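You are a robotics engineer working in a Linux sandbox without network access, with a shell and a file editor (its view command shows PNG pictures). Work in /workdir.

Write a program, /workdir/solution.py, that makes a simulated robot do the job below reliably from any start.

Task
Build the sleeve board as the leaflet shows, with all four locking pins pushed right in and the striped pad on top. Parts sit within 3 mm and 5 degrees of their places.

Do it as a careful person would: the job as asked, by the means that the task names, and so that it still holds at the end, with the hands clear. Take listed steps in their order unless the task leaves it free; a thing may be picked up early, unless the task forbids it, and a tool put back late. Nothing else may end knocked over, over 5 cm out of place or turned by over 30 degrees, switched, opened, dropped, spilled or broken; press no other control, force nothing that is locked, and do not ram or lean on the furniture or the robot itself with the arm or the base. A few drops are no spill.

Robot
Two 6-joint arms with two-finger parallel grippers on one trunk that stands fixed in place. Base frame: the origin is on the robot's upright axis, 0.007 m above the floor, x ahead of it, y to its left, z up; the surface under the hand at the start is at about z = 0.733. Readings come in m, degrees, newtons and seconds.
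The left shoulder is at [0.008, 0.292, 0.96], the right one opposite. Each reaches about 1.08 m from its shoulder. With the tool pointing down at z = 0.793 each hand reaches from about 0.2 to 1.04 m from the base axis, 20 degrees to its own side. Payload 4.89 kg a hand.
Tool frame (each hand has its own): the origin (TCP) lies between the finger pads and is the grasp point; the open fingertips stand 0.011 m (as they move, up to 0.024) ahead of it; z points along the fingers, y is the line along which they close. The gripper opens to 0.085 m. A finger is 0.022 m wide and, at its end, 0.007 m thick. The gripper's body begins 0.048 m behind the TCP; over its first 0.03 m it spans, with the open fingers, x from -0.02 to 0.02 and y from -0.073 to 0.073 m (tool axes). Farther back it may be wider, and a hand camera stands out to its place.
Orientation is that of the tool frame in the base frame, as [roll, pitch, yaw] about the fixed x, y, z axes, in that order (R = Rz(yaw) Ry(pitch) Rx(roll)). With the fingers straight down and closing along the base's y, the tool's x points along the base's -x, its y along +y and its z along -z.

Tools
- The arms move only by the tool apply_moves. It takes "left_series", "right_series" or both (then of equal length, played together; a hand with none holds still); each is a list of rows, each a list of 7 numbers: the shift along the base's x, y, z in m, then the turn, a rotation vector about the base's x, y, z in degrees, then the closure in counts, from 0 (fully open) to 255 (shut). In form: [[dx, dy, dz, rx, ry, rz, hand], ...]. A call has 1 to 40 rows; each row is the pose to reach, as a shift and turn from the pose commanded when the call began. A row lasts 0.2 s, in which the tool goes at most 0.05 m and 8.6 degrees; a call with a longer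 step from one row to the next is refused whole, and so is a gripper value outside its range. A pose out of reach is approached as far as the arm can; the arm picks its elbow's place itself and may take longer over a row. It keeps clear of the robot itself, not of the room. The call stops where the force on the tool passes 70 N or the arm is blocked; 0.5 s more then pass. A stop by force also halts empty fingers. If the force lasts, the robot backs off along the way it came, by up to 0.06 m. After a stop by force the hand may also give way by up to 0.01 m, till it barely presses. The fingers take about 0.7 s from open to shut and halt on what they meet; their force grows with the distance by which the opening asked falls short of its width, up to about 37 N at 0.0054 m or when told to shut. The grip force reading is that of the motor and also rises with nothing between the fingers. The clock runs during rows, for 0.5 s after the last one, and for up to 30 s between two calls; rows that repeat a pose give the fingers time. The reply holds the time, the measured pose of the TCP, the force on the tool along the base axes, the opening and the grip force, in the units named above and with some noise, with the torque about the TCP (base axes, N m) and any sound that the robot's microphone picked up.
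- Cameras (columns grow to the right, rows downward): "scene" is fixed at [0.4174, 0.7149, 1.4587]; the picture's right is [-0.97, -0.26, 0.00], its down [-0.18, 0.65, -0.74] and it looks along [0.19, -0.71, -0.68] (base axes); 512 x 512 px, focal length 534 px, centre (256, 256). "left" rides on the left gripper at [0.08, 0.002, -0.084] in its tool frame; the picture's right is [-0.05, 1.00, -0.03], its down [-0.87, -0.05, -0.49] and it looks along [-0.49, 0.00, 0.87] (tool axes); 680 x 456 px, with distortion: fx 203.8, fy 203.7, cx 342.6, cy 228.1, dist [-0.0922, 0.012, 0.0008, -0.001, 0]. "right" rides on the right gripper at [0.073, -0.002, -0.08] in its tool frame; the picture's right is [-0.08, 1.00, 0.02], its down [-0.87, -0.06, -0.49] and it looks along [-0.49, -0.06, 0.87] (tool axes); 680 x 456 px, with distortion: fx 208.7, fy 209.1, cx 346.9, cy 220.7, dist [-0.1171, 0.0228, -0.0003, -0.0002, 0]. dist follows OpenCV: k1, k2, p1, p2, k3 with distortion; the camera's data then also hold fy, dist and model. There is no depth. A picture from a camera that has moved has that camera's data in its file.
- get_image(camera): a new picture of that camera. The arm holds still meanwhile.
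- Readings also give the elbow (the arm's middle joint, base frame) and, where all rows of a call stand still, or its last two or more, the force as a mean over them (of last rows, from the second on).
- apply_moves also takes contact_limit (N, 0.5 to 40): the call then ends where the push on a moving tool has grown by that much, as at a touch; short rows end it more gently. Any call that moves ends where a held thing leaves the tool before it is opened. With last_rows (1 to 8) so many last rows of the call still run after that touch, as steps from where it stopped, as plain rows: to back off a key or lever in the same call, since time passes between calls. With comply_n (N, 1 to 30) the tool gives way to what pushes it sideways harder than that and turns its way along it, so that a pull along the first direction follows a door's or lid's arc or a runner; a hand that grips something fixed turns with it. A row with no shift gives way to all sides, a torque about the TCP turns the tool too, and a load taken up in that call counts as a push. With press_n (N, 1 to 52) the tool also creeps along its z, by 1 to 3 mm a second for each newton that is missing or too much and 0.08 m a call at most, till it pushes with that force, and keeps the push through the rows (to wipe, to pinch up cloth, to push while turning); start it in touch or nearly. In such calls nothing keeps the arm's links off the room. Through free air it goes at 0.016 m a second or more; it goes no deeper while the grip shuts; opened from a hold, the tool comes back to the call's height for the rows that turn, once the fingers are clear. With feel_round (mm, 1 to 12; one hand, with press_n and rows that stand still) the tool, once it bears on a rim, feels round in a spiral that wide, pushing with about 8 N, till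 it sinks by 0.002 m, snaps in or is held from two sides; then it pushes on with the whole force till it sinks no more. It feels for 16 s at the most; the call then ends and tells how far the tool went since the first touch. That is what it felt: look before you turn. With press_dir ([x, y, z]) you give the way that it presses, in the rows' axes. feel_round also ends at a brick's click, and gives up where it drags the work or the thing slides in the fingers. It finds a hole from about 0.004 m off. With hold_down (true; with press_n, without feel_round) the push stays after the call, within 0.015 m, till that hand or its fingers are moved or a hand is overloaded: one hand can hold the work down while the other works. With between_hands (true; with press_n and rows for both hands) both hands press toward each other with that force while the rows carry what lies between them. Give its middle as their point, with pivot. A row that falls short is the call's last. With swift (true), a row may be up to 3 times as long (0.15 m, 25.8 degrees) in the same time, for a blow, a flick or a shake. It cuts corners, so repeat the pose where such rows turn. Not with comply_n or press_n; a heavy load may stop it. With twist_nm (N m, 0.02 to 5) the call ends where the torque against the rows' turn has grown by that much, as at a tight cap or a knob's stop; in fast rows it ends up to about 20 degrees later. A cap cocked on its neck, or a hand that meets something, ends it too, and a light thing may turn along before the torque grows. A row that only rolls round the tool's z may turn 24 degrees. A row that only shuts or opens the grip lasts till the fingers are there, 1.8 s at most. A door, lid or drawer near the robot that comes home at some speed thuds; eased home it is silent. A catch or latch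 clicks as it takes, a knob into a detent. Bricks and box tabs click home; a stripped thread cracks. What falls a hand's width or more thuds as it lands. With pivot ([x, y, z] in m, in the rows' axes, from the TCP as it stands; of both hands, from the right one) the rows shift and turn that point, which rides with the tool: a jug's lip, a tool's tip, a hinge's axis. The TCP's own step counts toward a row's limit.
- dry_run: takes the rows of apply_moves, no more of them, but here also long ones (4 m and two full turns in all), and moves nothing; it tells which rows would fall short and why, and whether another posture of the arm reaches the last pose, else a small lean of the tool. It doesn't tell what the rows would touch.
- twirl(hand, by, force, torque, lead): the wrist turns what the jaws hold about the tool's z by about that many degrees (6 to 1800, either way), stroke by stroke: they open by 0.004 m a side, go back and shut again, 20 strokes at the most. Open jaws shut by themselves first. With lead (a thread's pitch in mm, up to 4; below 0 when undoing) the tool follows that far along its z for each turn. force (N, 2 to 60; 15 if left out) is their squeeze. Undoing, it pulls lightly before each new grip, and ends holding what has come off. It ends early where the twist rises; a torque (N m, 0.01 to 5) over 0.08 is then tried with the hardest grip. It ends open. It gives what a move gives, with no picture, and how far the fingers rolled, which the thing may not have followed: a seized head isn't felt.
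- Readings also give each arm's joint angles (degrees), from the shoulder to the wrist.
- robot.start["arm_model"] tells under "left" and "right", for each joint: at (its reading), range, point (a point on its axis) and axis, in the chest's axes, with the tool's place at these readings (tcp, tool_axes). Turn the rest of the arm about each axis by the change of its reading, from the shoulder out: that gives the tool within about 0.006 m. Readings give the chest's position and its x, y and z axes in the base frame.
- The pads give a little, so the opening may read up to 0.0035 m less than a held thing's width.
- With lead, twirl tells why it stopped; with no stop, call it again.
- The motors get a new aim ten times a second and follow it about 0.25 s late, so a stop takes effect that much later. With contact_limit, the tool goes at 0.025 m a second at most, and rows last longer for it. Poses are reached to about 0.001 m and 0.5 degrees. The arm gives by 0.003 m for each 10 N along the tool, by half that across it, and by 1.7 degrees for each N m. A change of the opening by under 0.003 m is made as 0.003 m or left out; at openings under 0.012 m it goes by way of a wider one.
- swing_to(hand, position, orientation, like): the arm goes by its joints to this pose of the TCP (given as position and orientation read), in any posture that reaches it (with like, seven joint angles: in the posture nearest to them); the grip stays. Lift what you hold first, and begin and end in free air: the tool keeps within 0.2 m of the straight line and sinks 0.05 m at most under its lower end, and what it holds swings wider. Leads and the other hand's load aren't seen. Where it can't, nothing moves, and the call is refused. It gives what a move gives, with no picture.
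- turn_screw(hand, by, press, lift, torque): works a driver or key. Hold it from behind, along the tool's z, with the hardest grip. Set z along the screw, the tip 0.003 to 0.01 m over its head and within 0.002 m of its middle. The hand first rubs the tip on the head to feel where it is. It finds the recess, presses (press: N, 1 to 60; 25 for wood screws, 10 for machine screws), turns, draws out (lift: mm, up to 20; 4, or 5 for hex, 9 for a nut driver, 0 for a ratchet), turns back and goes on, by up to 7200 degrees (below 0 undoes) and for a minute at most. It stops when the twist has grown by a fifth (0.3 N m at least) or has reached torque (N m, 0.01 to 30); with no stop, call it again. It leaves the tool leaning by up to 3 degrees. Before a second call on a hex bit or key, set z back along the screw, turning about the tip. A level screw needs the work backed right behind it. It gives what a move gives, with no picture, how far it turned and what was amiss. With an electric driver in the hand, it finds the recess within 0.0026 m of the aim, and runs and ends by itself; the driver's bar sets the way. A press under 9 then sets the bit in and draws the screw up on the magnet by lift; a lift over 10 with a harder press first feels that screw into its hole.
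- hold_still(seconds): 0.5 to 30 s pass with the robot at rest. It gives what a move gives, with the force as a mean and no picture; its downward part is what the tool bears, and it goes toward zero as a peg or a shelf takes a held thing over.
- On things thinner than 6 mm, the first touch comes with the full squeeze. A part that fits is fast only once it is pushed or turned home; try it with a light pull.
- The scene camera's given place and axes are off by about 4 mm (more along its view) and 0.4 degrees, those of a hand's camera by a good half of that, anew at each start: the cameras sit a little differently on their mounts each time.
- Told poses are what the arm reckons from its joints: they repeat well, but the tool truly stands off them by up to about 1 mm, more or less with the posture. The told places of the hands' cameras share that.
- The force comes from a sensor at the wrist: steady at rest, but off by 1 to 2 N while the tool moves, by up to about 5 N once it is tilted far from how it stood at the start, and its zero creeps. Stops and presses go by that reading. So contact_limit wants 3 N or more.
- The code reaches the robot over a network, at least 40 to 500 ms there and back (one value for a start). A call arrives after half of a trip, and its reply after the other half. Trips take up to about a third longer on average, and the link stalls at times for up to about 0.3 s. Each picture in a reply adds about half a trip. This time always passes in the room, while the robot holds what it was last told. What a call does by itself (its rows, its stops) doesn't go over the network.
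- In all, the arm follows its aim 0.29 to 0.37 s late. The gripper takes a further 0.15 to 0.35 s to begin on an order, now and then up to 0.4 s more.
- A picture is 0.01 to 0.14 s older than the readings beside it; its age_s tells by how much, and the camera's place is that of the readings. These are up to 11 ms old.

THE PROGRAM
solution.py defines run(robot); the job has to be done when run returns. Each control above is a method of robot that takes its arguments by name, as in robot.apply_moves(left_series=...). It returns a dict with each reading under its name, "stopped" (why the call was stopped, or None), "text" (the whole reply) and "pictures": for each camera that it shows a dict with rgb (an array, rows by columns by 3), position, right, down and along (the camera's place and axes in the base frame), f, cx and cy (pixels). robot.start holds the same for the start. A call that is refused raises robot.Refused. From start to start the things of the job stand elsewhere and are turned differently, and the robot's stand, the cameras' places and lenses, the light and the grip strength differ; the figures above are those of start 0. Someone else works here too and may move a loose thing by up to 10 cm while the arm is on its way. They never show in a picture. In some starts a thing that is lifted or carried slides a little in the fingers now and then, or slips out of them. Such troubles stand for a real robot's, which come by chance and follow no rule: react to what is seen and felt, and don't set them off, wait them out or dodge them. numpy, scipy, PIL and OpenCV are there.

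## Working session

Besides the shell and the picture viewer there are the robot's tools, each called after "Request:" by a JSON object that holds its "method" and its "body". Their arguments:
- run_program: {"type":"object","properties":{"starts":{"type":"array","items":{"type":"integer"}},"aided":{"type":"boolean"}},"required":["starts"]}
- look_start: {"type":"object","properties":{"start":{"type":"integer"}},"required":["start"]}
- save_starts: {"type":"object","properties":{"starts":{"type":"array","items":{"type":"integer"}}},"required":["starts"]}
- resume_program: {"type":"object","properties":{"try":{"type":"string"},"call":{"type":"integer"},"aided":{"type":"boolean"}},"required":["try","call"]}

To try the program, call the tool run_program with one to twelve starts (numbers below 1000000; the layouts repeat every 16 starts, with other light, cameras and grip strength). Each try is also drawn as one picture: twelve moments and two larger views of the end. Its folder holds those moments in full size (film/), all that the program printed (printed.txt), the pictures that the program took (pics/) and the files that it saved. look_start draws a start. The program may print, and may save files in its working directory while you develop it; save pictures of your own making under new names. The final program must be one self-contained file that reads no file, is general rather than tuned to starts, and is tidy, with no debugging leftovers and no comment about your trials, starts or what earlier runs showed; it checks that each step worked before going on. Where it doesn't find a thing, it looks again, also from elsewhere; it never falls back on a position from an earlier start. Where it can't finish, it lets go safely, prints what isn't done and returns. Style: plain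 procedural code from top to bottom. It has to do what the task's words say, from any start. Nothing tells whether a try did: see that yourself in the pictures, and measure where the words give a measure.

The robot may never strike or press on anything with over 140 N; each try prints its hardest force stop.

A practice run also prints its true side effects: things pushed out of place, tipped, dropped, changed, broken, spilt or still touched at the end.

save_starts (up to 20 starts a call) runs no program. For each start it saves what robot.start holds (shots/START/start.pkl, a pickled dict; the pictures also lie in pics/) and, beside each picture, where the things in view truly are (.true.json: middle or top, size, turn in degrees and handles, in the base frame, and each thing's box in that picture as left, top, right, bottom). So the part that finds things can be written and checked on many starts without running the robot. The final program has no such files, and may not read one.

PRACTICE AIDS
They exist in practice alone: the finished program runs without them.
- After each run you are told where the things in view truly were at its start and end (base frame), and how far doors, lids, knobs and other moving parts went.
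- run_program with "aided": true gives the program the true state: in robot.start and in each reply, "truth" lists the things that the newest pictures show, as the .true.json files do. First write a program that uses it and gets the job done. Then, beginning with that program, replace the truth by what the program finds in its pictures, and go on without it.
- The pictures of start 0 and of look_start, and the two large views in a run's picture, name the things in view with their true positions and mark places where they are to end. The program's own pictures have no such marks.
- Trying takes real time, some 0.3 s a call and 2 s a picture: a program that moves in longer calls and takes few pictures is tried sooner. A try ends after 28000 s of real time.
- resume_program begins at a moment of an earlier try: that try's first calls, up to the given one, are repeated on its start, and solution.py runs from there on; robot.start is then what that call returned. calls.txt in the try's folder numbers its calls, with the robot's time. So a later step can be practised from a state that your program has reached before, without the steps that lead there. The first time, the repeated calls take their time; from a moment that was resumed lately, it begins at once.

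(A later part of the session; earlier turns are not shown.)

```bash
cd /workdir; cat src/00* src/10* src/20* src/30*
```

```text
"""Builds the sleeve board: base, two posts, two pins, arm board, two pins, two dowels, pad."""
import copy
import functools
import itertools

import cv2
import numpy as np
from scipy import ndimage
from scipy.spatial import ConvexHull
from scipy.spatial.distance import cdist
from scipy.spatial.transform import Rotation

X, Y, Z = np.eye(3)
HANDS = ("left", "right")
PINS = ("pin 1", "pin 2", "pin 3", "pin 4")
DOWELS = ("dowel 1", "dowel 2")
ORDER = ("post", "knee", *PINS[:2], "arm", *PINS[2:], *DOWELS, "pad")


class Setback(Exception):
    """A step didn't work; the text tells how."""


# ---------------------------------------------------------------- geometry

def unit(v):
    v = np.asarray(v, float)
    return v / np.maximum(np.linalg.norm(v, axis=-1, keepdims=True), 1e-12)


def turn(axis, degrees):
    return Rotation.from_rotvec(np.asarray(axis, float) * np.radians(degrees)).as_matrix()


def rotvec(R):
    return Rotation.from_matrix(R).as_rotvec(degrees=True)


def frame(p=(0, 0, 0), R=np.eye(3)):
    T = np.eye(4)
    T[:3, :3], T[:3, 3] = R, p
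    return T


def inverse(T):
    return frame(-T[:3, :3].T @ T[:3, 3], T[:3, :3].T)


def place(T, points):
    return np.asarray(points, float) @ T[:3, :3].T + T[:3, 3]


def shifted(T, by):
    return frame(T[:3, 3] + by, T[:3, :3])


def heading(v):
    return np.degrees(np.arctan2(v[1], v[0]))


def angle_between(a, b):
    return np.degrees(np.arccos(np.clip(unit(a) @ unit(b), -1, 1)))


def swing(a, b):
    """The smallest rotation that takes direction a to direction b."""
    return turn(unit(np.cross(a, b)), angle_between(a, b))


def between(A, B, share):
    return frame(A[:3, 3] + share * (B - A)[:3, 3], turn(rotvec(B[:3, :3] @ A[:3, :3].T), share) @ A[:3, :3])


def apart(A, B):
    """Distance and angle between two poses."""
    return np.linalg.norm(A[:3, 3] - B[:3, 3]), np.linalg.norm(rotvec(A[:3, :3] @ B[:3, :3].T))


# ---------------------------------------------------------------- the kit
# Sizes are those of a kit of scale 1; the scale of the kit at hand is measured.
# Boards have x from the slots to the far end and z up from their underside, posts have
# their origin midway between the tenons, pins and dowels have z along their axis.

SLOTS = (-0.145, -0.060)
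DOWEL_HOLES = (-0.103, 0.100)
BASE_TOP, BASE_HALF_WIDTH, BOARD = 0.023, 0.045, 0.020
SHOULDER, TENON_END = 0.042, 0.062
ARM_LEVEL = BASE_TOP + 2 * SHOULDER + 0.0008
PIN_HEAD, PIN_LENGTH = 0.020, 0.080
DOWEL_HALF = 0.013


def arm_half_width(x):
    return 0.026 - 0.004 * x / 0.19


def box(xs, ys, zs):
    return np.array(list(itertools.product(xs, ys, zs)), float)


def ring(centre, a, b, radius, corners=16):
    t = np.arange(corners) * 2 * np.pi / corners
    return np.array(centre) + radius * (np.outer(np.cos(t), a) + np.outer(np.sin(t), b))


def lathed(profile):
    return np.vstack([ring((0, 0, z), X, Y, radius, 20) for z, radius in profile])


def plank(half_widths, radii, zs, inset=0.0):
    """Corner points of a board with rounded corners; each pair is (slot end, far end)."""
    points = []
    for end, half_width, radius in zip((-1, 1), half_widths, radii):
        half_width -= end * radius * (half_widths[1] - half_widths[0]) / 0.38
        for t, side, z in itertools.product(np.linspace(0, np.pi / 2, 6), (-1, 1), zs):
            points.append((end * (0.19 - radius + (radius - inset) * np.cos(t)),
                           side * (half_width - radius + (radius - inset) * np.sin(t)), z))
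    return np.array(points)


def make_shape(pieces, rims=()):
    """A shape from convex pieces and the rims of its holes, with samples along its edges."""
    hulls = [ConvexHull(piece) for piece in pieces]
    solids = [np.unique(hull.equations.round(6), axis=0) for hull in hulls]
    edges = []
    for hull, solid in zip(hulls, solids):
        for face, neighbours in enumerate(hull.neighbors):
            for corner, other in enumerate(neighbours):
                n1, n2 = hull.equations[face, :3], hull.equations[other, :3]
                if other > face and n1 @ n2 < 0.9999:
                    a, b = hull.points[np.delete(hull.simplices[face], corner)]
                    edges.append((a, b, n1, n2, [s for s in solids if s is not solid]))
    for rim, normal in rims:
        edges += [(a, b, normal, normal, []) for a, b in zip(rim, np.roll(rim, 1, 0))]
    rows = []
    for a, b, n1, n2, others in edges:
        count = int(np.linalg.norm(b - a) / 0.0025 + 0.7)
        for t in (np.arange(count) + 0.5) / count:
            p = a + t * (b - a)
            if all((s[:, :3] @ p + s[:, 3]).max() > 1e-5 for s in others):
                rows.append([p, unit(b - a), n1, n2])
    points, along, n1, n2 = np.array(rows).transpose(1, 0, 2)
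    corners = np.vstack(pieces)
    return dict(points=points, along=along, n1=n1, n2=n2, solids=solids, pieces=pieces,
                sharp=((n1 * n2).sum(1) < 0.6) | (n1 == n2).all(1), corners=corners,
                radius=np.linalg.norm(corners, axis=1).max())


def make_shapes():
    def slots(z):
        return [(box((x - 0.0204, x + 0.0204), (-0.0083, 0.0083), (z,))[[0, 1, 3, 2]], Z)
                for x in SLOTS]

    def cross_hole(x, half_width, z, radius):
        return [(ring((x, side * half_width, z), X, Z, radius, 10), side * Y) for side in (-1, 1)]

    tenons = [np.vstack([box((-0.02, 0.02), (-0.008, 0.008), (up * SHOULDER, up * 0.058)),
                         box((-0.0186, 0.0186), (-0.0066, 0.0066), (up * TENON_END,))])
              for up in (-1, 1)]
    tenon_holes = cross_hole(0, 0.008, -0.0523, 0.0039) + cross_hole(0, 0.008, 0.0523, 0.0039)
    horns = [np.vstack([box((0.036,), (-0.016, 0.016), (up * 0.013, up * SHOULDER)),
                        box((0.100,), (-0.016, 0.016), (up * 0.031, up * SHOULDER))])
             for up in (-1, 1)]
    base_rims, arm_rims = slots(BASE_TOP), slots(BOARD)
    for x in SLOTS:
        base_rims += cross_hole(x, BASE_HALF_WIDTH, BASE_TOP - BOARD / 2, 0.0035)
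        arm_rims += cross_hole(x, arm_half_width(x), BOARD / 2, 0.0035)
    arm_rims += [(ring((x, 0, BOARD), X, Y, 0.0064), Z) for x in DOWEL_HOLES]
    tapered = (0.030, 0.022), (0.006, 0.020)
    return dict(
        base=make_shape([plank((0.045, 0.045), (0.012, 0.012), (0.003, BASE_TOP))], base_rims),
        arm=make_shape([plank(*tapered, (0, BOARD))], arm_rims),
        pad=make_shape([np.vstack([plank(*tapered, (0, 0.0185)), plank(*tapered, (BOARD,), 0.0015)])]),
        post=make_shape([box((-0.028, 0.028), (-0.016, 0.016), (-SHOULDER, SHOULDER))] + tenons,
                        tenon_holes),
        knee=make_shape([box((-0.028, 0.036), (-0.016, 0.016), (-SHOULDER, SHOULDER))]
                        + horns + tenons, tenon_holes),
        pin=make_shape([lathed([(0, 0.0073), (0.0007, 0.008), (0.0193, 0.008), (PIN_HEAD, 0.0073)]),
                        lathed([(PIN_HEAD, 0.003), (0.073, 0.003), (PIN_LENGTH, 0.001)])]),
        dowel=make_shape([lathed([(-DOWEL_HALF, 0.0044), (-0.0097, 0.006),
                                  (0.0097, 0.006), (DOWEL_HALF, 0.0044)])]),
        holder=make_shape([box((-0.0775, 0.0775), (-0.085, 0.085), (0, 0.025))]),
        rest=make_shape([box((-0.095, 0.095), (-0.017, 0.039), (0, 0.020)),
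                         box((-0.095, 0.095), (-0.039, -0.017), (0, 0.004))]))


SHAPES = make_shapes()


# ---------------------------------------------------------------- the arms

UPPER_ARM, FOREARM, WRIST_SIDE, WRIST_AHEAD, TOOL_LENGTH = 0.425, 0.392, 0.134, 0.100, 0.242
JOINT_LOW = np.array([-160, -80, 12, -60, 15, -171])
JOINT_HIGH = np.array([160, 108, 160, 267, 165, 171])
LINK_RADII = np.repeat([0.062, 0.052, 0.056, 0.056, 0.050], 6)
FULL_OPENING = 0.085
HAND_EXTRAS = [box((0.060, 0.112), (-0.022, 0.022), (-0.135, -0.074)),
               box((-0.064, -0.035), (-0.022, 0.022), (-0.135, -0.085))]
TRUNK_FRONT, TRUNK_TOP = 0.16, 0.80
OWN_SPACE = np.array([(-0.5, -0.64, 0), (0.95, 0.64, 0)])
DOWN = np.diag([-1.0, 1.0, -1.0])


def side_of(hand):
    return 1 if hand == "left" else -1


def other_hand(hand):
    return HANDS[hand == "left"]


def tool_pose(job, hand):
    reading = job["reading"]
    return frame(reading[hand + "_position"],
                 Rotation.from_euler("xyz", reading[hand + "_orientation"], degrees=True).as_matrix())


def tool_force(job, hand):
    return np.array(job["reading"][hand + "_force"])


def opening(job, hand):
    return job["reading"][hand + "_width"]


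def pointing(yaw=0.0, lean=0.0):
    """Fingers down, leaning ahead (away from the camera) by lean, then turned by yaw."""
    return turn(Z, yaw) @ turn(Y, -lean) @ DOWN


def posture(job, hand, T):
    """Joint angles and link end points that bring the tool to T; None if it is out of reach."""
    mirror = np.array([1.0, -side_of(hand), 1.0])
    tool_x, tool_z = T[:3, 0] * mirror, T[:3, 2] * mirror
    wrist = (T[:3, 3] - job["shoulder"][hand]) * mirror - TOOL_LENGTH * tool_z
    spread = np.hypot(wrist[0], wrist[1])
    if spread < 1.5 * WRIST_SIDE:
        return None
    azimuth = np.arctan2(wrist[1], wrist[0]) - np.arcsin(WRIST_SIDE / spread)
    ahead = np.array([np.cos(azimuth), np.sin(azimuth), 0])
    across = np.array([-ahead[1], ahead[0], 0])
    pitch = np.arctan2(tool_z @ ahead, -tool_z[2])
    link = np.cos(pitch) * ahead + np.sin(pitch) * Z
    knuckle = wrist - WRIST_AHEAD * link - WRIST_SIDE * across
    bend = (knuckle @ knuckle - UPPER_ARM ** 2 - FOREARM ** 2) / (2 * UPPER_ARM * FOREARM)
    if abs(bend) > 1:
        return None
    bend = np.arccos(bend)
    lift = (np.arctan2(knuckle @ ahead, knuckle[2])
            - np.arctan2(FOREARM * np.sin(bend), UPPER_ARM + FOREARM * np.cos(bend)))
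    roll = np.arctan2(mirror[1] * (T[:3, 1] * mirror) @ link, -tool_x @ link)
    joints = np.degrees([azimuth, lift, bend, lift + bend + pitch,
                         np.arccos(np.clip(tool_z @ across, -1, 1)), roll])
    if (joints < JOINT_LOW).any() or (joints > JOINT_HIGH).any():
        return None
    elbow = UPPER_ARM * (np.sin(lift) * ahead + np.cos(lift) * Z)
    offset = WRIST_SIDE * across
    links = [(offset, elbow + offset), (elbow, knuckle), (knuckle, knuckle + offset),
             (knuckle + offset, wrist), (wrist, wrist + 0.07 * tool_z)]
    return joints, np.array(links) * mirror + job["shoulder"][hand]


def fingertip(width):
    """How far the fingertips stand ahead of the TCP at this opening."""
    return np.sqrt(0.057 ** 2 - (width / 2 - 0.006) ** 2) - 0.0328


def hand_pieces(width):
    """The fingers (first two), their links and the gripper's body as boxes in the tool frame."""
    tip, y = fingertip(width), width / 2

    def taper(half, near, near_z, far, far_z):
        return np.stack([box((-half, half), near, (near_z,)), box((-half, half), far, (far_z,))],
                        1).reshape(8, 3)

    finger = [taper(0.011, (y, y + 0.015), tip - 0.038, (y, y + 0.008), tip),
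              taper(0.014, (y + 0.006, y + 0.032), tip - 0.066, (y + 0.002, y + 0.022), tip - 0.036),
              taper(0.020, (0.006, y + 0.030), -0.090, (y + 0.002, y + 0.022), tip - 0.040)]
    return ([piece * (1, side, 1) for piece in finger for side in (-1, 1)]
            + [box((-0.020, 0.020), (-0.030, 0.030), (-0.075, -0.047)),
               box((-0.039, 0.039), (-0.043, 0.043), (-0.170, -0.072))])


def arm_pieces(job, hand):
    """Convex pieces in the base frame that cover an arm as it stands."""
    T = tool_pose(job, hand)
    reached = posture(job, hand, T)
    ball = unit(box(*[(-1, 0, 1)] * 3))
    return ([place(T, piece) for piece in hand_pieces(opening(job, hand)) + HAND_EXTRAS]
            + [np.vstack([end + radius * ball for end in link])
               for link, radius in zip(reached[1] if reached else (), LINK_RADII[::6])])
```

```bash
cd /workdir; cat src/40* src/50*
```

```text
# ---------------------------------------------------------------- pictures

def camera_pose(job, view):
    """Where the camera truly was: its told place, corrected by the measured error of its mount."""
    error = job["mount"][view["hand"]] + view["error"]
    return view["told"] @ frame(error[:3], Rotation.from_rotvec(error[3:]).as_matrix())


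def to_pixels(view, q):
    """Pixels of points in the camera's frame, and whether they lie in the picture."""
    lens = view["lens"]
    depth = np.maximum(q[..., 2], np.hypot(q[..., 0], q[..., 1]) / 3 + 1e-6)
    x, y = q[..., 0] / depth, q[..., 1] / depth
    k1, k2, p1, p2, k3 = lens["dist"]
    r = x * x + y * y
    gain = 1 + r * (k1 + r * (k2 + r * k3))
    u = lens["f"] * (x * gain + 2 * p1 * x * y + p2 * (r + 2 * x * x)) + lens["cx"] - 0.5
    v = lens["fy"] * (y * gain + p1 * (r + 2 * y * y) + 2 * p2 * x * y) + lens["cy"] - 0.5
    rows, columns = lens["rgb"].shape[:2]
    return np.stack([u, v], -1), (r < 4) & (u > 6) & (u < columns - 7) & (v > 6) & (v < rows - 7)


def project(job, view, points):
    """Pixels of points in the base frame, and whether the picture shows them past the fingers."""
    pixels, inside = to_pixels(view, place(inverse(camera_pose(job, view)), points))
    return pixels, inside & (pixel_values(view["free"], pixels) > 0)


def pixel_values(image, pixels):
    at = np.clip(np.rint(pixels).astype(int), 0, np.array(image.shape[1::-1]) - 1)
    return image[at[..., 1], at[..., 0]]


def outline_mask(view, pieces):
    """The pixels that convex pieces, given in the camera's frame, cover."""
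    mask = np.zeros(view["lens"]["rgb"].shape[:2], np.uint8)
    for piece in pieces:
        if len(piece) <= 12:
            piece = ((piece[:, None] + piece[None]) / 2).reshape(-1, 3)
        piece = piece[piece[:, 2] > 0]
        if len(piece) > 2:
            pixels = np.rint(to_pixels(view, piece)[0]).astype(np.int32)
            cv2.fillConvexPoly(mask, cv2.convexHull(pixels), 1)
    return mask


def mask_fingers(job, view):
    T = inverse(camera_pose(job, view)) @ view["tool"]
    fingers = outline_mask(view, [place(T, piece) for piece in hand_pieces(view["width"])])
    margin = 7 if view["hand"] in job["calibrated"] else 21
    other_arm = outline_mask(view, [place(inverse(camera_pose(job, view)), piece) for piece in view["other_arm"]])
    view["free"] = 1 - (other_arm | cv2.dilate(fingers, cv2.getStructuringElement(cv2.MORPH_ELLIPSE, (margin,) * 2)))
    return fingers


def known_tint(job, view, what, samples, guess):
    """The tint that the table or the wood has for this camera, from its first views of it."""
    known = job["tints"].setdefault((view["hand"], what), [])
    if len(samples) > 100 and len(known) < 12:
        known.append(np.median(samples, 0))
    return np.median(known or [guess], 0)


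def colour_classes(job, view, rgb, fingers):
    """Masks of table, wood, pin heads and stripes, told apart by the tints of table and base board."""
    logs = np.log(cv2.GaussianBlur(rgb, (0, 0), 0.8) + 2)
    tint = logs[..., [0, 2]] - logs[..., [1]]
    grey = np.median(tint[fingers], 0)
    spots = box(np.arange(0.3, 0.9, 0.01), np.arange(-0.55, 0.55, 0.01), (job["table"],))
    pixels, shown = project(job, view, spots)
    samples = pixel_values(tint, pixels[shown])
    red, blue = (samples - grey).T
    green = known_tint(job, view, "table", samples[(red < 0.05) & (red + blue < -0.08)], grey - 0.2)
    on_base = "base" in job["things"] and silhouette(job, view, job["things"]["base"])
    brown = known_tint(job, view, "wood", tint[on_base & (view["free"] > 0)], green + (0.52, -0.2)) - green
    red, blue = (tint - green).transpose(2, 0, 1)
    warmth = (red - blue) / (brown[0] - brown[1])
    redder = red - brown[0] + 0.3 * (blue - brown[1])
    return dict(table=(red < 0.12) & (red > -0.35) & (abs(blue) < 0.15) & (red + blue < 0.2),
                wood=(red > 0.3 * brown[0]) & (warmth > 0.31) & (redder < 0.4),
                stripes=cv2.blur(np.float32((red + blue > 0.17) & (warmth < 0.41)), (3, 3)) > 0.5,
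                red=redder > 0.35)


def edge_maps(rgb):
    """Edge directions as doubled angles, near 0 on plain areas, at several blurs."""
    smooth = cv2.GaussianBlur(rgb, (0, 0), 0.7)
    gv, gu = np.gradient(smooth, axis=(0, 1))
    doubled = np.dstack([(gu * gu - gv * gv).sum(2), 2 * (gu * gv).sum(2)])
    power = (gu * gu + gv * gv).sum(2)
    doubled /= (0.5 * power + 0.5 * cv2.dilate(power, np.ones((3, 3))) + 25)[..., None]
    return {blur: np.rint(40 * blur * cv2.GaussianBlur(doubled, (0, 0), blur)).astype(np.int8) for blur in (0.7, 1.5, 3)}


def interpret(job, view):
    """Adds the masks and edge maps to a view."""
    rgb = view["lens"]["rgb"].astype(np.float32)
    fingers = cv2.erode(mask_fingers(job, view), np.ones((45, 45), np.uint8)) > 0
    colours = colour_classes(job, view, rgb, fingers)
    red, stripes = (cv2.GaussianBlur(np.float32(colours[name]), (0, 0), 0.8) for name in ("red", "stripes"))
    view.update(colours=colours, light=np.dstack([rgb ** 2, 150 ** 2 * red]).astype(np.uint16),
                edges=edge_maps(np.dstack([rgb, 150 * red])), pad_edges=edge_maps(np.dstack([50 * stripes] * 2)))
    return view


def make_view(job, hand, picture):
    u, _, vt = np.linalg.svd(np.array([picture["right"], picture["down"], picture["along"]]).T)
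    return interpret(job, dict(hand=hand, lens=picture, told=frame(picture["position"], u @ vt), error=np.zeros(6),
                               tool=tool_pose(job, hand), width=opening(job, hand),
                               other_arm=arm_pieces(job, other_hand(hand))))


def take_view(job, hand):
    return make_view(job, hand, job["robot"].get_image(camera=hand)["pictures"][hand])


# ---------------------------------------------------------------- fitting shapes to edges

def hidden_by(job, thing, eye, points):
    """Which points the thing hides from the eye."""
    shape, T = SHAPES[thing["kind"]], inverse(thing["T"])
    eye, points = place(T, eye) / job["scale"], place(T, points) / job["scale"]
    hidden = np.zeros(len(points), bool)
    near = np.linalg.norm(np.cross(unit(points - eye), eye), axis=1) < shape["radius"]
    for solid in shape["solids"] if near.any() else ():
        a = solid[:, :3] @ eye + solid[:, 3] + 3e-4
        b = points[near] @ solid[:, :3].T + solid[:, 3] + 3e-4
        t = a / np.where(abs(a - b) < 1e-12, 1e-12, a - b)
        hidden[near] |= np.where(b < a, t, 0).max(1).clip(0) < np.where(b > a, t, 1).min(1).clip(None, 1)
    return hidden


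def visible_edges(job, view, name):
    """Samples on those edges of a thing that this view should show, and the edges' directions."""
    thing = job["things"][name]
    shape, T = SHAPES[thing["kind"]], thing["T"]
    eye = camera_pose(job, view)[:3, 3]
    points = place(T, shape["points"] * job["scale"])
    toward = unit(eye - points) @ T[:3, :3]
    low, high = np.sort([(toward * shape[n]).sum(1) for n in ("n1", "n2")], 0)
    shown = np.where(shape["sharp"], (high > 0.2) & ((low < 0) | (low > 0.15)), low * high < 0)
    index = np.flatnonzero(shown & project(job, view, points)[1])
    for other in job["things"].values():
        if (thing["kind"], other["kind"]) != ("pin", "rest"):
            index = index[~hidden_by(job, other, eye, points[index])]
    return points[index], shape["along"][index] @ T[:3, :3].T


def edge_normals(job, view, points, along):
    pixels = project(job, view, points)[0]
    tangent = project(job, view, points + 1e-4 * along)[0] - pixels
    return pixels, unit(tangent)[:, ::-1] * (-1, 1)


def edge_offsets(view, pixels, normals, span):
    """How far along its normal each sample lies from the picture's edge, and that edge's contrast."""
    steps = np.arange(-span - 1.5, span + 1.6, 0.5)
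    profile = 0
    for aside in (-1, 0, 1):
        at = pixels + aside * normals[:, ::-1] * (-1, 1)
        at = (at[:, None] + normals[:, None] * steps[:, None]).astype(np.float32)
        profile = profile + cv2.remap(view["light"], at, None, cv2.INTER_CUBIC).clip(1) / 3
    slope = np.linalg.norm(profile[:, 3:] - profile[:, :-3], axis=2)
    contrast = np.linalg.norm(np.sqrt(profile[:, 4:-1]) - np.sqrt(profile[:, 1:-4]), axis=2)
    steps = steps[1:-4] + 0.75
    contrast *= (slope[:, 1:-1] >= slope[:, :-2]) & (slope[:, 1:-1] > slope[:, 2:])
    best = (np.sqrt(contrast) * np.exp(-0.5 * (steps / span) ** 2)).argmax(1)
    rows = np.arange(len(best))
    before, peak, after = (slope[rows, best + k] for k in range(3))
    fraction = (before - after) / np.minimum(before - 2 * peak + after, -1e-6)
    return steps[best] + 0.25 * fraction.clip(-1, 1), contrast[rows, best]


def freedom(names, pivot, shift, degrees):
    """Things that move as one in a fit, by about so much along and about the axes of the pivot."""
    return dict(names=names, pivot=pivot, moved=np.zeros(6),
                spread=np.r_[np.broadcast_to(shift, 3), np.radians(np.broadcast_to(degrees, 3))] + 1e-7)


def resting(job, names, shift=0.01, degrees=8):
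    """The freedom of things that can only slide on what they lie on."""
    return freedom(names, frame(job["things"][names[0]]["T"][:3, 3]), (shift, shift, 0), (0, 0, degrees))


def move_things(job, names, change):
    for name in names:
        T = change @ job["things"][name]["T"]
        job["things"][name]["T"] = frame(T[:3, 3], Rotation.from_matrix(T[:3, :3]).as_matrix())


def fit(job, views, groups, spans=(6, 4, 3, 2, 2), calibrate=False):
    """Moves the groups of things till their edges lie on those in the views.

    With calibrate, the cameras' mounts, the kit's scale and the table's height are fitted too."""
    first_view, first_mount = 6 * len(groups), 6 * (len(groups) + len(views))
    loose = 1.0 if calibrate else 1e-5
    wobble = np.repeat([5e-4, 1e-3], 3) * (1.0 if len(views) > 1 else 1e-3)
    spread = np.concatenate([group["spread"] for group in groups] + [wobble] * len(views)
                            + [loose * np.repeat([0.004, 0.005], 3)] * 2 + [loose * np.array([0.1, 0.03])])
    for view in views:
        view["error"] = np.zeros(6)
    for span in spans:
        state = np.concatenate([group["moved"] for group in groups] + [view["error"] for view in views]
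                               + [job["mount"][hand] * calibrate for hand in HANDS] + [np.zeros(2)])
        H, b = np.diag(spread ** -2.0), -state / spread ** 2
        for (v, view), (g, group) in itertools.product(enumerate(views), enumerate(groups)):
            for name in group["names"]:
                points, along = visible_edges(job, view, name)
                if len(points) < 3:
                    continue
                pixels, normals = edge_normals(job, view, points, along)
                offsets, contrast = edge_offsets(view, pixels, normals, span)
                nudged = project(job, view, points + 1e-5 * np.eye(3)[:, None])[0]
                gain = ((nudged - pixels) * normals).sum(2).T / 1e-5

                def effect(T):
                    return np.c_[gain @ T[:3, :3], np.cross(points - T[:3, 3], gain) @ T[:3, :3]]

                foot = np.r_[job["things"][name]["T"][:2, 3], job["table"]]
                by_camera = -effect(camera_pose(job, view))
                J = np.c_[effect(group["pivot"]), by_camera, by_camera,
                          (gain * (points - foot)).sum(1), gain[:, 2]]
                starts = 6 * g, first_view + 6 * v, first_mount + 6 * HANDS.index(view["hand"])
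                columns = np.r_[np.add.outer(starts, np.arange(6)).ravel(), -2, -1]
                weight = (np.clip(contrast / 12 - 0.35, 0, 1) / ((0.25 * span) ** 2 + 1.5 * offsets ** 2)
                          * np.minimum(np.linalg.norm(gain, axis=1) / 1200, 1))
                H[np.ix_(columns, columns)] += J.T @ (J * weight[:, None])
                b[columns] += J.T @ (weight * offsets)
        step = spread * np.linalg.solve(H * np.outer(spread, spread), b * spread)
        steps = iter(step[:-2].reshape(-1, 6))
        for group, change in zip(groups, steps):
            pivot = group["pivot"] @ frame(change[:3], Rotation.from_rotvec(change[3:]).as_matrix())
            move_things(job, group["names"], pivot @ inverse(group["pivot"]))
            group.update(pivot=pivot, moved=group["moved"] + change)
        for view, change in zip(views, steps):
            view["error"] = view["error"] + change
        if calibrate:
            for hand, change in zip(HANDS, steps):
                job["mount"][hand] = job["mount"][hand] + change
            for thing in job["things"].values():
                thing["T"] = shifted(thing["T"], Z * (step[-1] + step[-2] * (thing["T"][2, 3] - job["table"])))
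            job["scale"] *= 1 + step[-2]
            job["table"] += step[-1]


# ---------------------------------------------------------------- finding things

AREA = np.array([[0.18, -0.85], [1.25, 0.85]])
MAP_CELL = 0.005
COLOUR = dict(pad="stripes", pin="red")
ON_ITS_SIDE = turn(X, 90)
LIES = dict(base=[np.eye(3)], arm=[np.eye(3)], pad=[np.eye(3)], holder=[np.eye(3)], rest=[np.eye(3)],
            post=[np.eye(3), ON_ITS_SIDE, turn(Y, 90)],
            knee=[turn(Y, 13.7), turn(Y, -5), ON_ITS_SIDE, turn(Y, -90), turn(Y, 90)],
            pin=[turn(Y, 95.4)], dowel=[np.eye(3), turn(Y, 90)])


def grid(cell, z):
    xs, ys = (np.arange(low, high, cell) for low, high in AREA.T)
    return np.stack(np.meshgrid(xs, ys, [z], indexing="ij"), -1)[:, :, 0]


def to_map(points):
    return (np.asarray(points)[..., 1::-1] - AREA[0, ::-1]) / MAP_CELL


def silhouette(job, view, thing, pieces=slice(None)):
    T = inverse(camera_pose(job, view)) @ thing["T"]
    return outline_mask(view, [place(T, piece * job["scale"])
                               for piece in SHAPES[thing["kind"]]["pieces"][pieces]]) > 0


def unexplained(job, view):
    """The pixels that show neither the fingers nor a thing that is already found."""
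    covered = np.zeros(view["free"].shape, np.uint8)
    for thing in job["things"].values():
        covered |= silhouette(job, view, thing)
    return (view["free"] > 0) & (cv2.dilate(covered, np.ones((3, 3), np.uint8)) == 0)


def votes(job, views, masks, colour, points):
    """The share of the views that show this colour at each point, and how well it is seen."""
    agreed, seen = np.zeros((2,) + points.shape[:-1], np.float32)
    for view, mask in zip(views, masks):
        distance = np.linalg.norm(points - view["told"][:3, 3], axis=-1)
        near = distance < 0.65
        pixels, shown = project(job, view, points[near])
        weight = shown * pixel_values(mask, pixels) * (0.4 / np.maximum(distance[near], 0.2)) ** 2
        seen[near] += weight
        agreed[near] += weight * pixel_values(view["colours"][colour], pixels)
    return agreed / (seen + 0.1), seen


def distance_to(job, thing, points):
    """A lower bound of each point's distance from the thing; below 0 inside it."""
    local = place(inverse(thing["T"]), points) / job["scale"]
    shape = SHAPES[thing["kind"]]
    distance = np.maximum(shape["corners"].min(0) - local, local - shape["corners"].max(0)).max(-1)
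    near = distance < 0.05
    distance[near] = np.min([(local[near] @ solid[:, :3].T + solid[:, 3]).max(-1)
                             for solid in shape["solids"]], 0)
    return distance * job["scale"]


def corners_of(job, thing):
    return place(thing["T"], SHAPES[thing["kind"]]["corners"] * job["scale"])


def middle_of(job, name):
    corners = corners_of(job, job["things"][name])
    return (corners.min(0) + corners.max(0)) / 2


def lose(job, name):
    """Forgets a part's pose, but for the spot near which to look for it."""
    job["lost"][name] = middle_of(job, name)
    del job["things"][name]


def work(job):
    """The parts that are put together so far, the uppermost wooden board first."""
    return sorted(job["built"], key=lambda name: name != "arm")


def beds(job, kind, cells, on_things):
    """Where a thing may lie: (height over the table, its turn, the cells of that surface)."""
    found = [(0.003 * (kind == "base"), lie, on_map(job["bare" if kind == "dowel" else "top"], cells))
             for lie in LIES[kind]]
    for thing in job["things"].values():
        top = corners_of(job, thing)[:, 2].max()
        if thing["kind"] == "rest" and kind == "pin":
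            over = distance_to(job, thing, cells + Z * (job["table"] + 0.002)) < 0.01
            found = [(level, lie, area & ~over) for level, lie, area in found]
            found.append((0.0089 * job["scale"], turn(Y, 90), over))
        elif on_things and thing["kind"] not in ("pin", "dowel"):
            over = distance_to(job, thing, cells + Z * (top - 0.005)) < 0.3 * SHAPES[kind]["radius"]
            found += [(top - job["table"], lie, over) for lie in LIES[kind]]
    return found


def guesses(job, views, kind, on_things=False):
    """Rough poses at which blobs of the right colour and cross-section lie."""
    shape, colour = SHAPES[kind], COLOUR.get(kind, "wood")
    body = (shape["pieces"][0] if kind == "pin" else shape["corners"]) * job["scale"]
    cell = 0.004 if np.ptp(body, axis=0).max() > 0.05 else 0.002
    masks = [view["free"] > 0 if kind == "pin" else unexplained(job, view) for view in views]
    found = []
    for level, lie, area in beds(job, kind, grid(cell, 0), on_things):
        low, high = (body @ lie.T).min(0), (body @ lie.T).max(0)
        lying = frame(np.r_[-(low + high)[:2] / 2, job["table"] + level - low[2]], lie)
        tall = high[2] - low[2]
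        heights = job["table"] + level + tall * np.array([0.35, 0.75] if tall > 0.05 else [0.7])
        half = int(np.linalg.norm((high - low)[:2]) / 2 / cell) + 5
        steps = np.arange(-half, half + 1) * cell
        layers = []
        for z in heights:
            spots = box(steps, steps, (z,)).reshape(len(steps), len(steps), 3)
            gap = distance_to(job, dict(kind=kind, T=lying), spots)
            if cell < 0.004:
                gap = np.linalg.norm(spots[..., :2], axis=2) - (high - low)[:2].mean() / 2
            inner, outer = gap < 0, (gap > cell) & (gap < 3.5 * cell)
            layers.append((votes(job, views, masks, colour, grid(cell, z))[0] ** 2,
                           (inner / inner.sum() - outer / outer.sum()).astype(np.float32)))
        yaws = np.arange(0, 360, 360 if cell < 0.004 else 3 if half > 30 else 8)
        best, best_yaw = np.zeros((2,) + layers[0][0].shape, np.float32)
        for yaw in yaws:
            spin = cv2.getRotationMatrix2D((half, half), float(yaw), 1)
            score = sum(cv2.filter2D(layer, -1, cv2.warpAffine(pattern, spin, pattern.shape))
                        for layer, pattern in layers) / len(layers)
            best_yaw[score > best] = yaw
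            best = np.maximum(best, score)
        best *= area
        peaks = np.argwhere((best == ndimage.maximum_filter(best, 9)) & (best > 0.15))
        for i, j in sorted(peaks, key=lambda at: -best[tuple(at)])[:6]:
            spot = np.r_[AREA[0] + cell * np.array([i, j]), 0]
            found.append((best[i, j], frame(spot, turn(Z, best_yaw[i, j])), lying))
    found.sort(key=lambda guess: -guess[0])
    return [guess for guess in found[:14] if guess[0] > 0.6 * found[0][0]]


def edge_scores(job, views, kind, poses, blur=0.7):
    """For each pose, roughly how well the shape's edges match those in the views."""
    shape, poses = SHAPES[kind], np.array(poses)
    some = slice(None, None, 1 + shape["sharp"].sum() // 200)
    local = shape["points"][some] * job["scale"]
    axes = poses[:, :3, :3].transpose(0, 2, 1)
    points, along = local @ axes + poses[:, None, :3, 3], shape["along"][some] @ axes
    total, count = np.zeros((2, len(poses)))
    for view in views:
        eyes = (axes @ (camera_pose(job, view)[:3, 3] - poses[:, :3, 3])[..., None])[..., 0]
        front1, front2 = (eyes @ shape[n][some].T > (local * shape[n][some]).sum(1) for n in ("n1", "n2"))
        facing = np.nonzero((front1 != front2) | (front1 & shape["sharp"][some]))
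        pixels, shown = project(job, view, points[facing])
        u, v = unit(project(job, view, points[facing] + 1e-4 * along[facing])[0] - pixels).T
        edges = view["pad_edges" if kind == "pad" else "edges"][blur]
        match = (pixel_values(edges, pixels) * np.c_[v * v - u * u, -2 * u * v]).sum(1)
        total += np.bincount(facing[0], match * shown, len(poses))
        count += np.bincount(facing[0], shown, len(poses))
    return total / np.maximum(count, 0.8 * np.median(count) + 1)


def search(job, views, group, tries=120):
    """Brings a group near the best match of its first thing, from farther off than a fit can."""
    thing, pivot = job["things"][group["names"][0]], group["pivot"]
    chance = np.random.default_rng(0)
    kept = np.zeros((1, 6))
    for width, blur in ((1.0, 3), (0.4, 3), (0.2, 1.5), (0.08, 1.5), (0.04, 0.7)):
        steps = kept[chance.integers(len(kept), size=tries)]
        steps = np.r_[kept, steps + width * group["spread"] * chance.normal(size=steps.shape)]
        changes = np.tile(np.eye(4), (len(steps), 1, 1))
        changes[:, :3, 3], changes[:, :3, :3] = steps[:, :3], Rotation.from_rotvec(steps[:, 3:]).as_matrix()
        changes = pivot @ changes @ inverse(pivot)
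        order = np.argsort(-edge_scores(job, views, thing["kind"], changes @ thing["T"], blur))
        kept = steps[order[:tries // 20]]
    move_things(job, group["names"], changes[order[0]])


def likeness(job, views, *names, coloured_share=0.7):
    """How well edges and colours in the views agree with the poses of these things, from 0 to 1."""
    edged, coloured = [], []
    for view, name in itertools.product(views, names):
        thing = job["things"][name]
        shiny = thing["kind"] == "pin"
        points, along = visible_edges(job, view, name)
        if len(points):
            offsets, contrast = edge_offsets(view, *edge_normals(job, view, points, along), 3)
            edged += list((abs(offsets) < 1 + shiny) & (contrast > 7))
            shown = silhouette(job, view, thing, slice(1 if shiny else None)) & (view["free"] > 0)
            coloured += list(view["colours"][COLOUR.get(thing["kind"], "wood")][shown][::3])
    return sum(edged) / max(len(edged), 10) * min(1.0, sum(coloured) / (coloured_share * len(coloured) + 1))


def refit(job, views, group):
    """Fits a group to the views, with a search if need be; leaves it as it was if they don't show it."""
    thing = job["things"][group["names"][0]]
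    before, tried = thing["T"], []
    for wide in (False, True):
        if wide:
            search(job, views, group)
        fit(job, views, [dict(group, pivot=thing["T"] @ inverse(before) @ group["pivot"])])
        tried.append((likeness(job, views, *group["names"], coloured_share=0.3) - 0.05 * wide, thing["T"]))
        move_things(job, group["names"], before @ inverse(thing["T"]))
        if tried[-1][0] > 0.85:
            break
    quality, T = max(tried, key=lambda result: result[0])
    say('   refit', group['names'][0], len(views), [round(t[0], 2) for t in tried], diff(before, T))  # DEV
    if quality > 0.55:
        move_things(job, group["names"], T @ inverse(before))
    return quality > 0.55


def nearest_views(job, views, point, count=4):
    showing = [view for view in views if project(job, view, point)[1]]
    return sorted(showing, key=lambda view: np.linalg.norm(view["told"][:3, 3] - point))[:count]


def overlaps(job, thing):
    """Whether a thing at this pose would lie inside another one."""
    shape = SHAPES[thing["kind"]]
    core = place(thing["T"], [shape["pieces"][0].mean(0) * job["scale"]])
    edges = place(thing["T"], shape["points"] * job["scale"])
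    return any(distance_to(job, other, core)[0] < 0 or (name in job["built"] and distance_to(job, other, edges).min() < -0.004)
               for name, other in job["things"].items() if other is not thing)


def find(job, views, name, on_things=False):
    """Looks for a thing anywhere in the views; enters it in the job's things if it is there."""
    kind = name.split()[0]
    job["things"].pop(name, None)
    long, small = SHAPES[kind]["radius"] > 0.15, kind in ("pin", "dowel")
    best = (0.6, None)
    for score, spot, lying in guesses(job, views, kind, on_things):
        close = nearest_views(job, views, (spot @ lying)[:3, 3], 3)
        if best[0] > 1 or not close:
            continue
        yaws = np.arange(0, 360, {"pin": 3, "dowel": 45, "post": 360}.get(kind, 180))
        poses = [spot @ frame(R=turn(Z, yaw)) @ lying for yaw in yaws]
        for T in [poses[edge_scores(job, close, kind, poses, 1.5).argmax()]] if small else poses:
            thing = job["things"][name] = dict(kind=kind, T=T)
            search(job, close, freedom([name], spot, (0.002, 0.002, 0) if small else (0.015, 0.008, 0),
                                       (0, 0, 2 if long else 10)))
            fit(job, close, [resting(job, [name])], (4, 3, 2))
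            quality = likeness(job, close, name) + 0.5 * (score - 0.4)
            if quality > best[0] and not overlaps(job, thing):
                best = (quality, thing)
            del job["things"][name]
    if best[1]:
        job["things"][name] = best[1]
    return bool(best[1])


def behind_front_edge(bare):
    """The cells behind the straight line along which most columns of the map begin."""
    rows, columns = np.indices(bare.shape)
    first = bare & (bare.cumsum(0) == 1) & (rows > 4)
    lines = []
    for slope in np.arange(-0.3, 0.3, 0.01):
        offsets = rows[first] - slope * columns[first]
        support = (abs(offsets[:, None] - offsets) < 1.5).sum(1)
        lines += [(support[i], offsets[i], slope) for i in np.argsort(-support)[:1]]
    _, offset, slope = max(lines, default=(0, 0, 0))
    return rows >= offset + slope * columns


def map_table(job, views):
    """Maps the bare table, its outline, and a bound on the height of what else stands there."""
    cells = grid(MAP_CELL, job["table"])
    share, seen = votes(job, views, [unexplained(job, view) for view in views], "table", cells)
    bare = (share > 0.3) | job["bare"]
    for thing in job["things"].values():
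        bare |= distance_to(job, thing, cells + 0.012 * Z) < 0.015
    bare = ndimage.binary_opening(ndimage.binary_closing(bare, iterations=2), iterations=2)
    patches, _ = ndimage.label(bare)
    job["bare"] = patches == 1 + np.bincount(patches.ravel(), minlength=2)[1:].argmax()
    job["bare"] &= behind_front_edge(job["bare"])
    job["top"] = covered_by(cells[job["bare"]]) if job["bare"].any() else job["bare"]
    rows = np.arange(len(bare))[:, None]
    last_bare = np.maximum.accumulate(rows * job["bare"])
    job["clutter"] = np.clip(1.4 * (MAP_CELL * (rows - last_bare) - 0.008), 0, 0.28) * (last_bare > 0)


def on_map(layer, points):
    return pixel_values(layer, to_map(points))


def covered_by(points):
    """The cells of the map that lie between these points."""
    outline = cv2.convexHull(np.rint(to_map(points)).astype(np.int32))
    return cv2.fillConvexPoly(np.zeros(grid(MAP_CELL, 0).shape[:2], np.uint8), outline, 1) > 0


def find_base(job, views):
    """Finds the table's height, the kit's scale and the base board, which the rest builds on."""
    masks = [view["free"] > 0 for view in views]
    heights = job["table"] + np.arange(-0.03, 0.031, 0.003)
    discord = []
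    for z in heights:
        share, seen = votes(job, views, masks, "table", grid(0.006, z + BOARD / 2))
        wood = votes(job, views, masks, "wood", grid(0.006, z + BOARD / 2))[0]
        discord.append((share * wood * seen).sum() / seen.sum())
    job["table"] = heights[np.argmin(discord)]
    map_table(job, views)
    tried = []
    for job["scale"] in np.arange(0.88, 1.13, 0.04):
        tried += [(score, job["scale"]) for score, _, _ in guesses(job, views, "base")]
    job["scale"] = max(tried, default=(0, 1.0))[1]
    for _, spot, lying in guesses(job, views, "base")[:2]:
        before = {key: copy.deepcopy(job[key]) for key in ("scale", "table", "mount")}
        job["things"]["base"] = base = dict(kind="base", T=spot @ lying)
        search(job, views, freedom(["base"], spot, (0.01, 0.005, 0), (0, 0, 2)))
        fit(job, views, [resting(job, ["base"])], (10, 8, 6, 4), calibrate=True)
        poses = [base["T"], base["T"] @ frame(R=turn(Z, 180))]
        base["T"] = poses[edge_scores(job, views, "base", poses).argmax()]
        fit(job, views, [resting(job, ["base"])], (4, 3, 2), calibrate=True)
        if likeness(job, views, "base") > 0.65:
            return True
        job.update(before, things={})
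    return False
```

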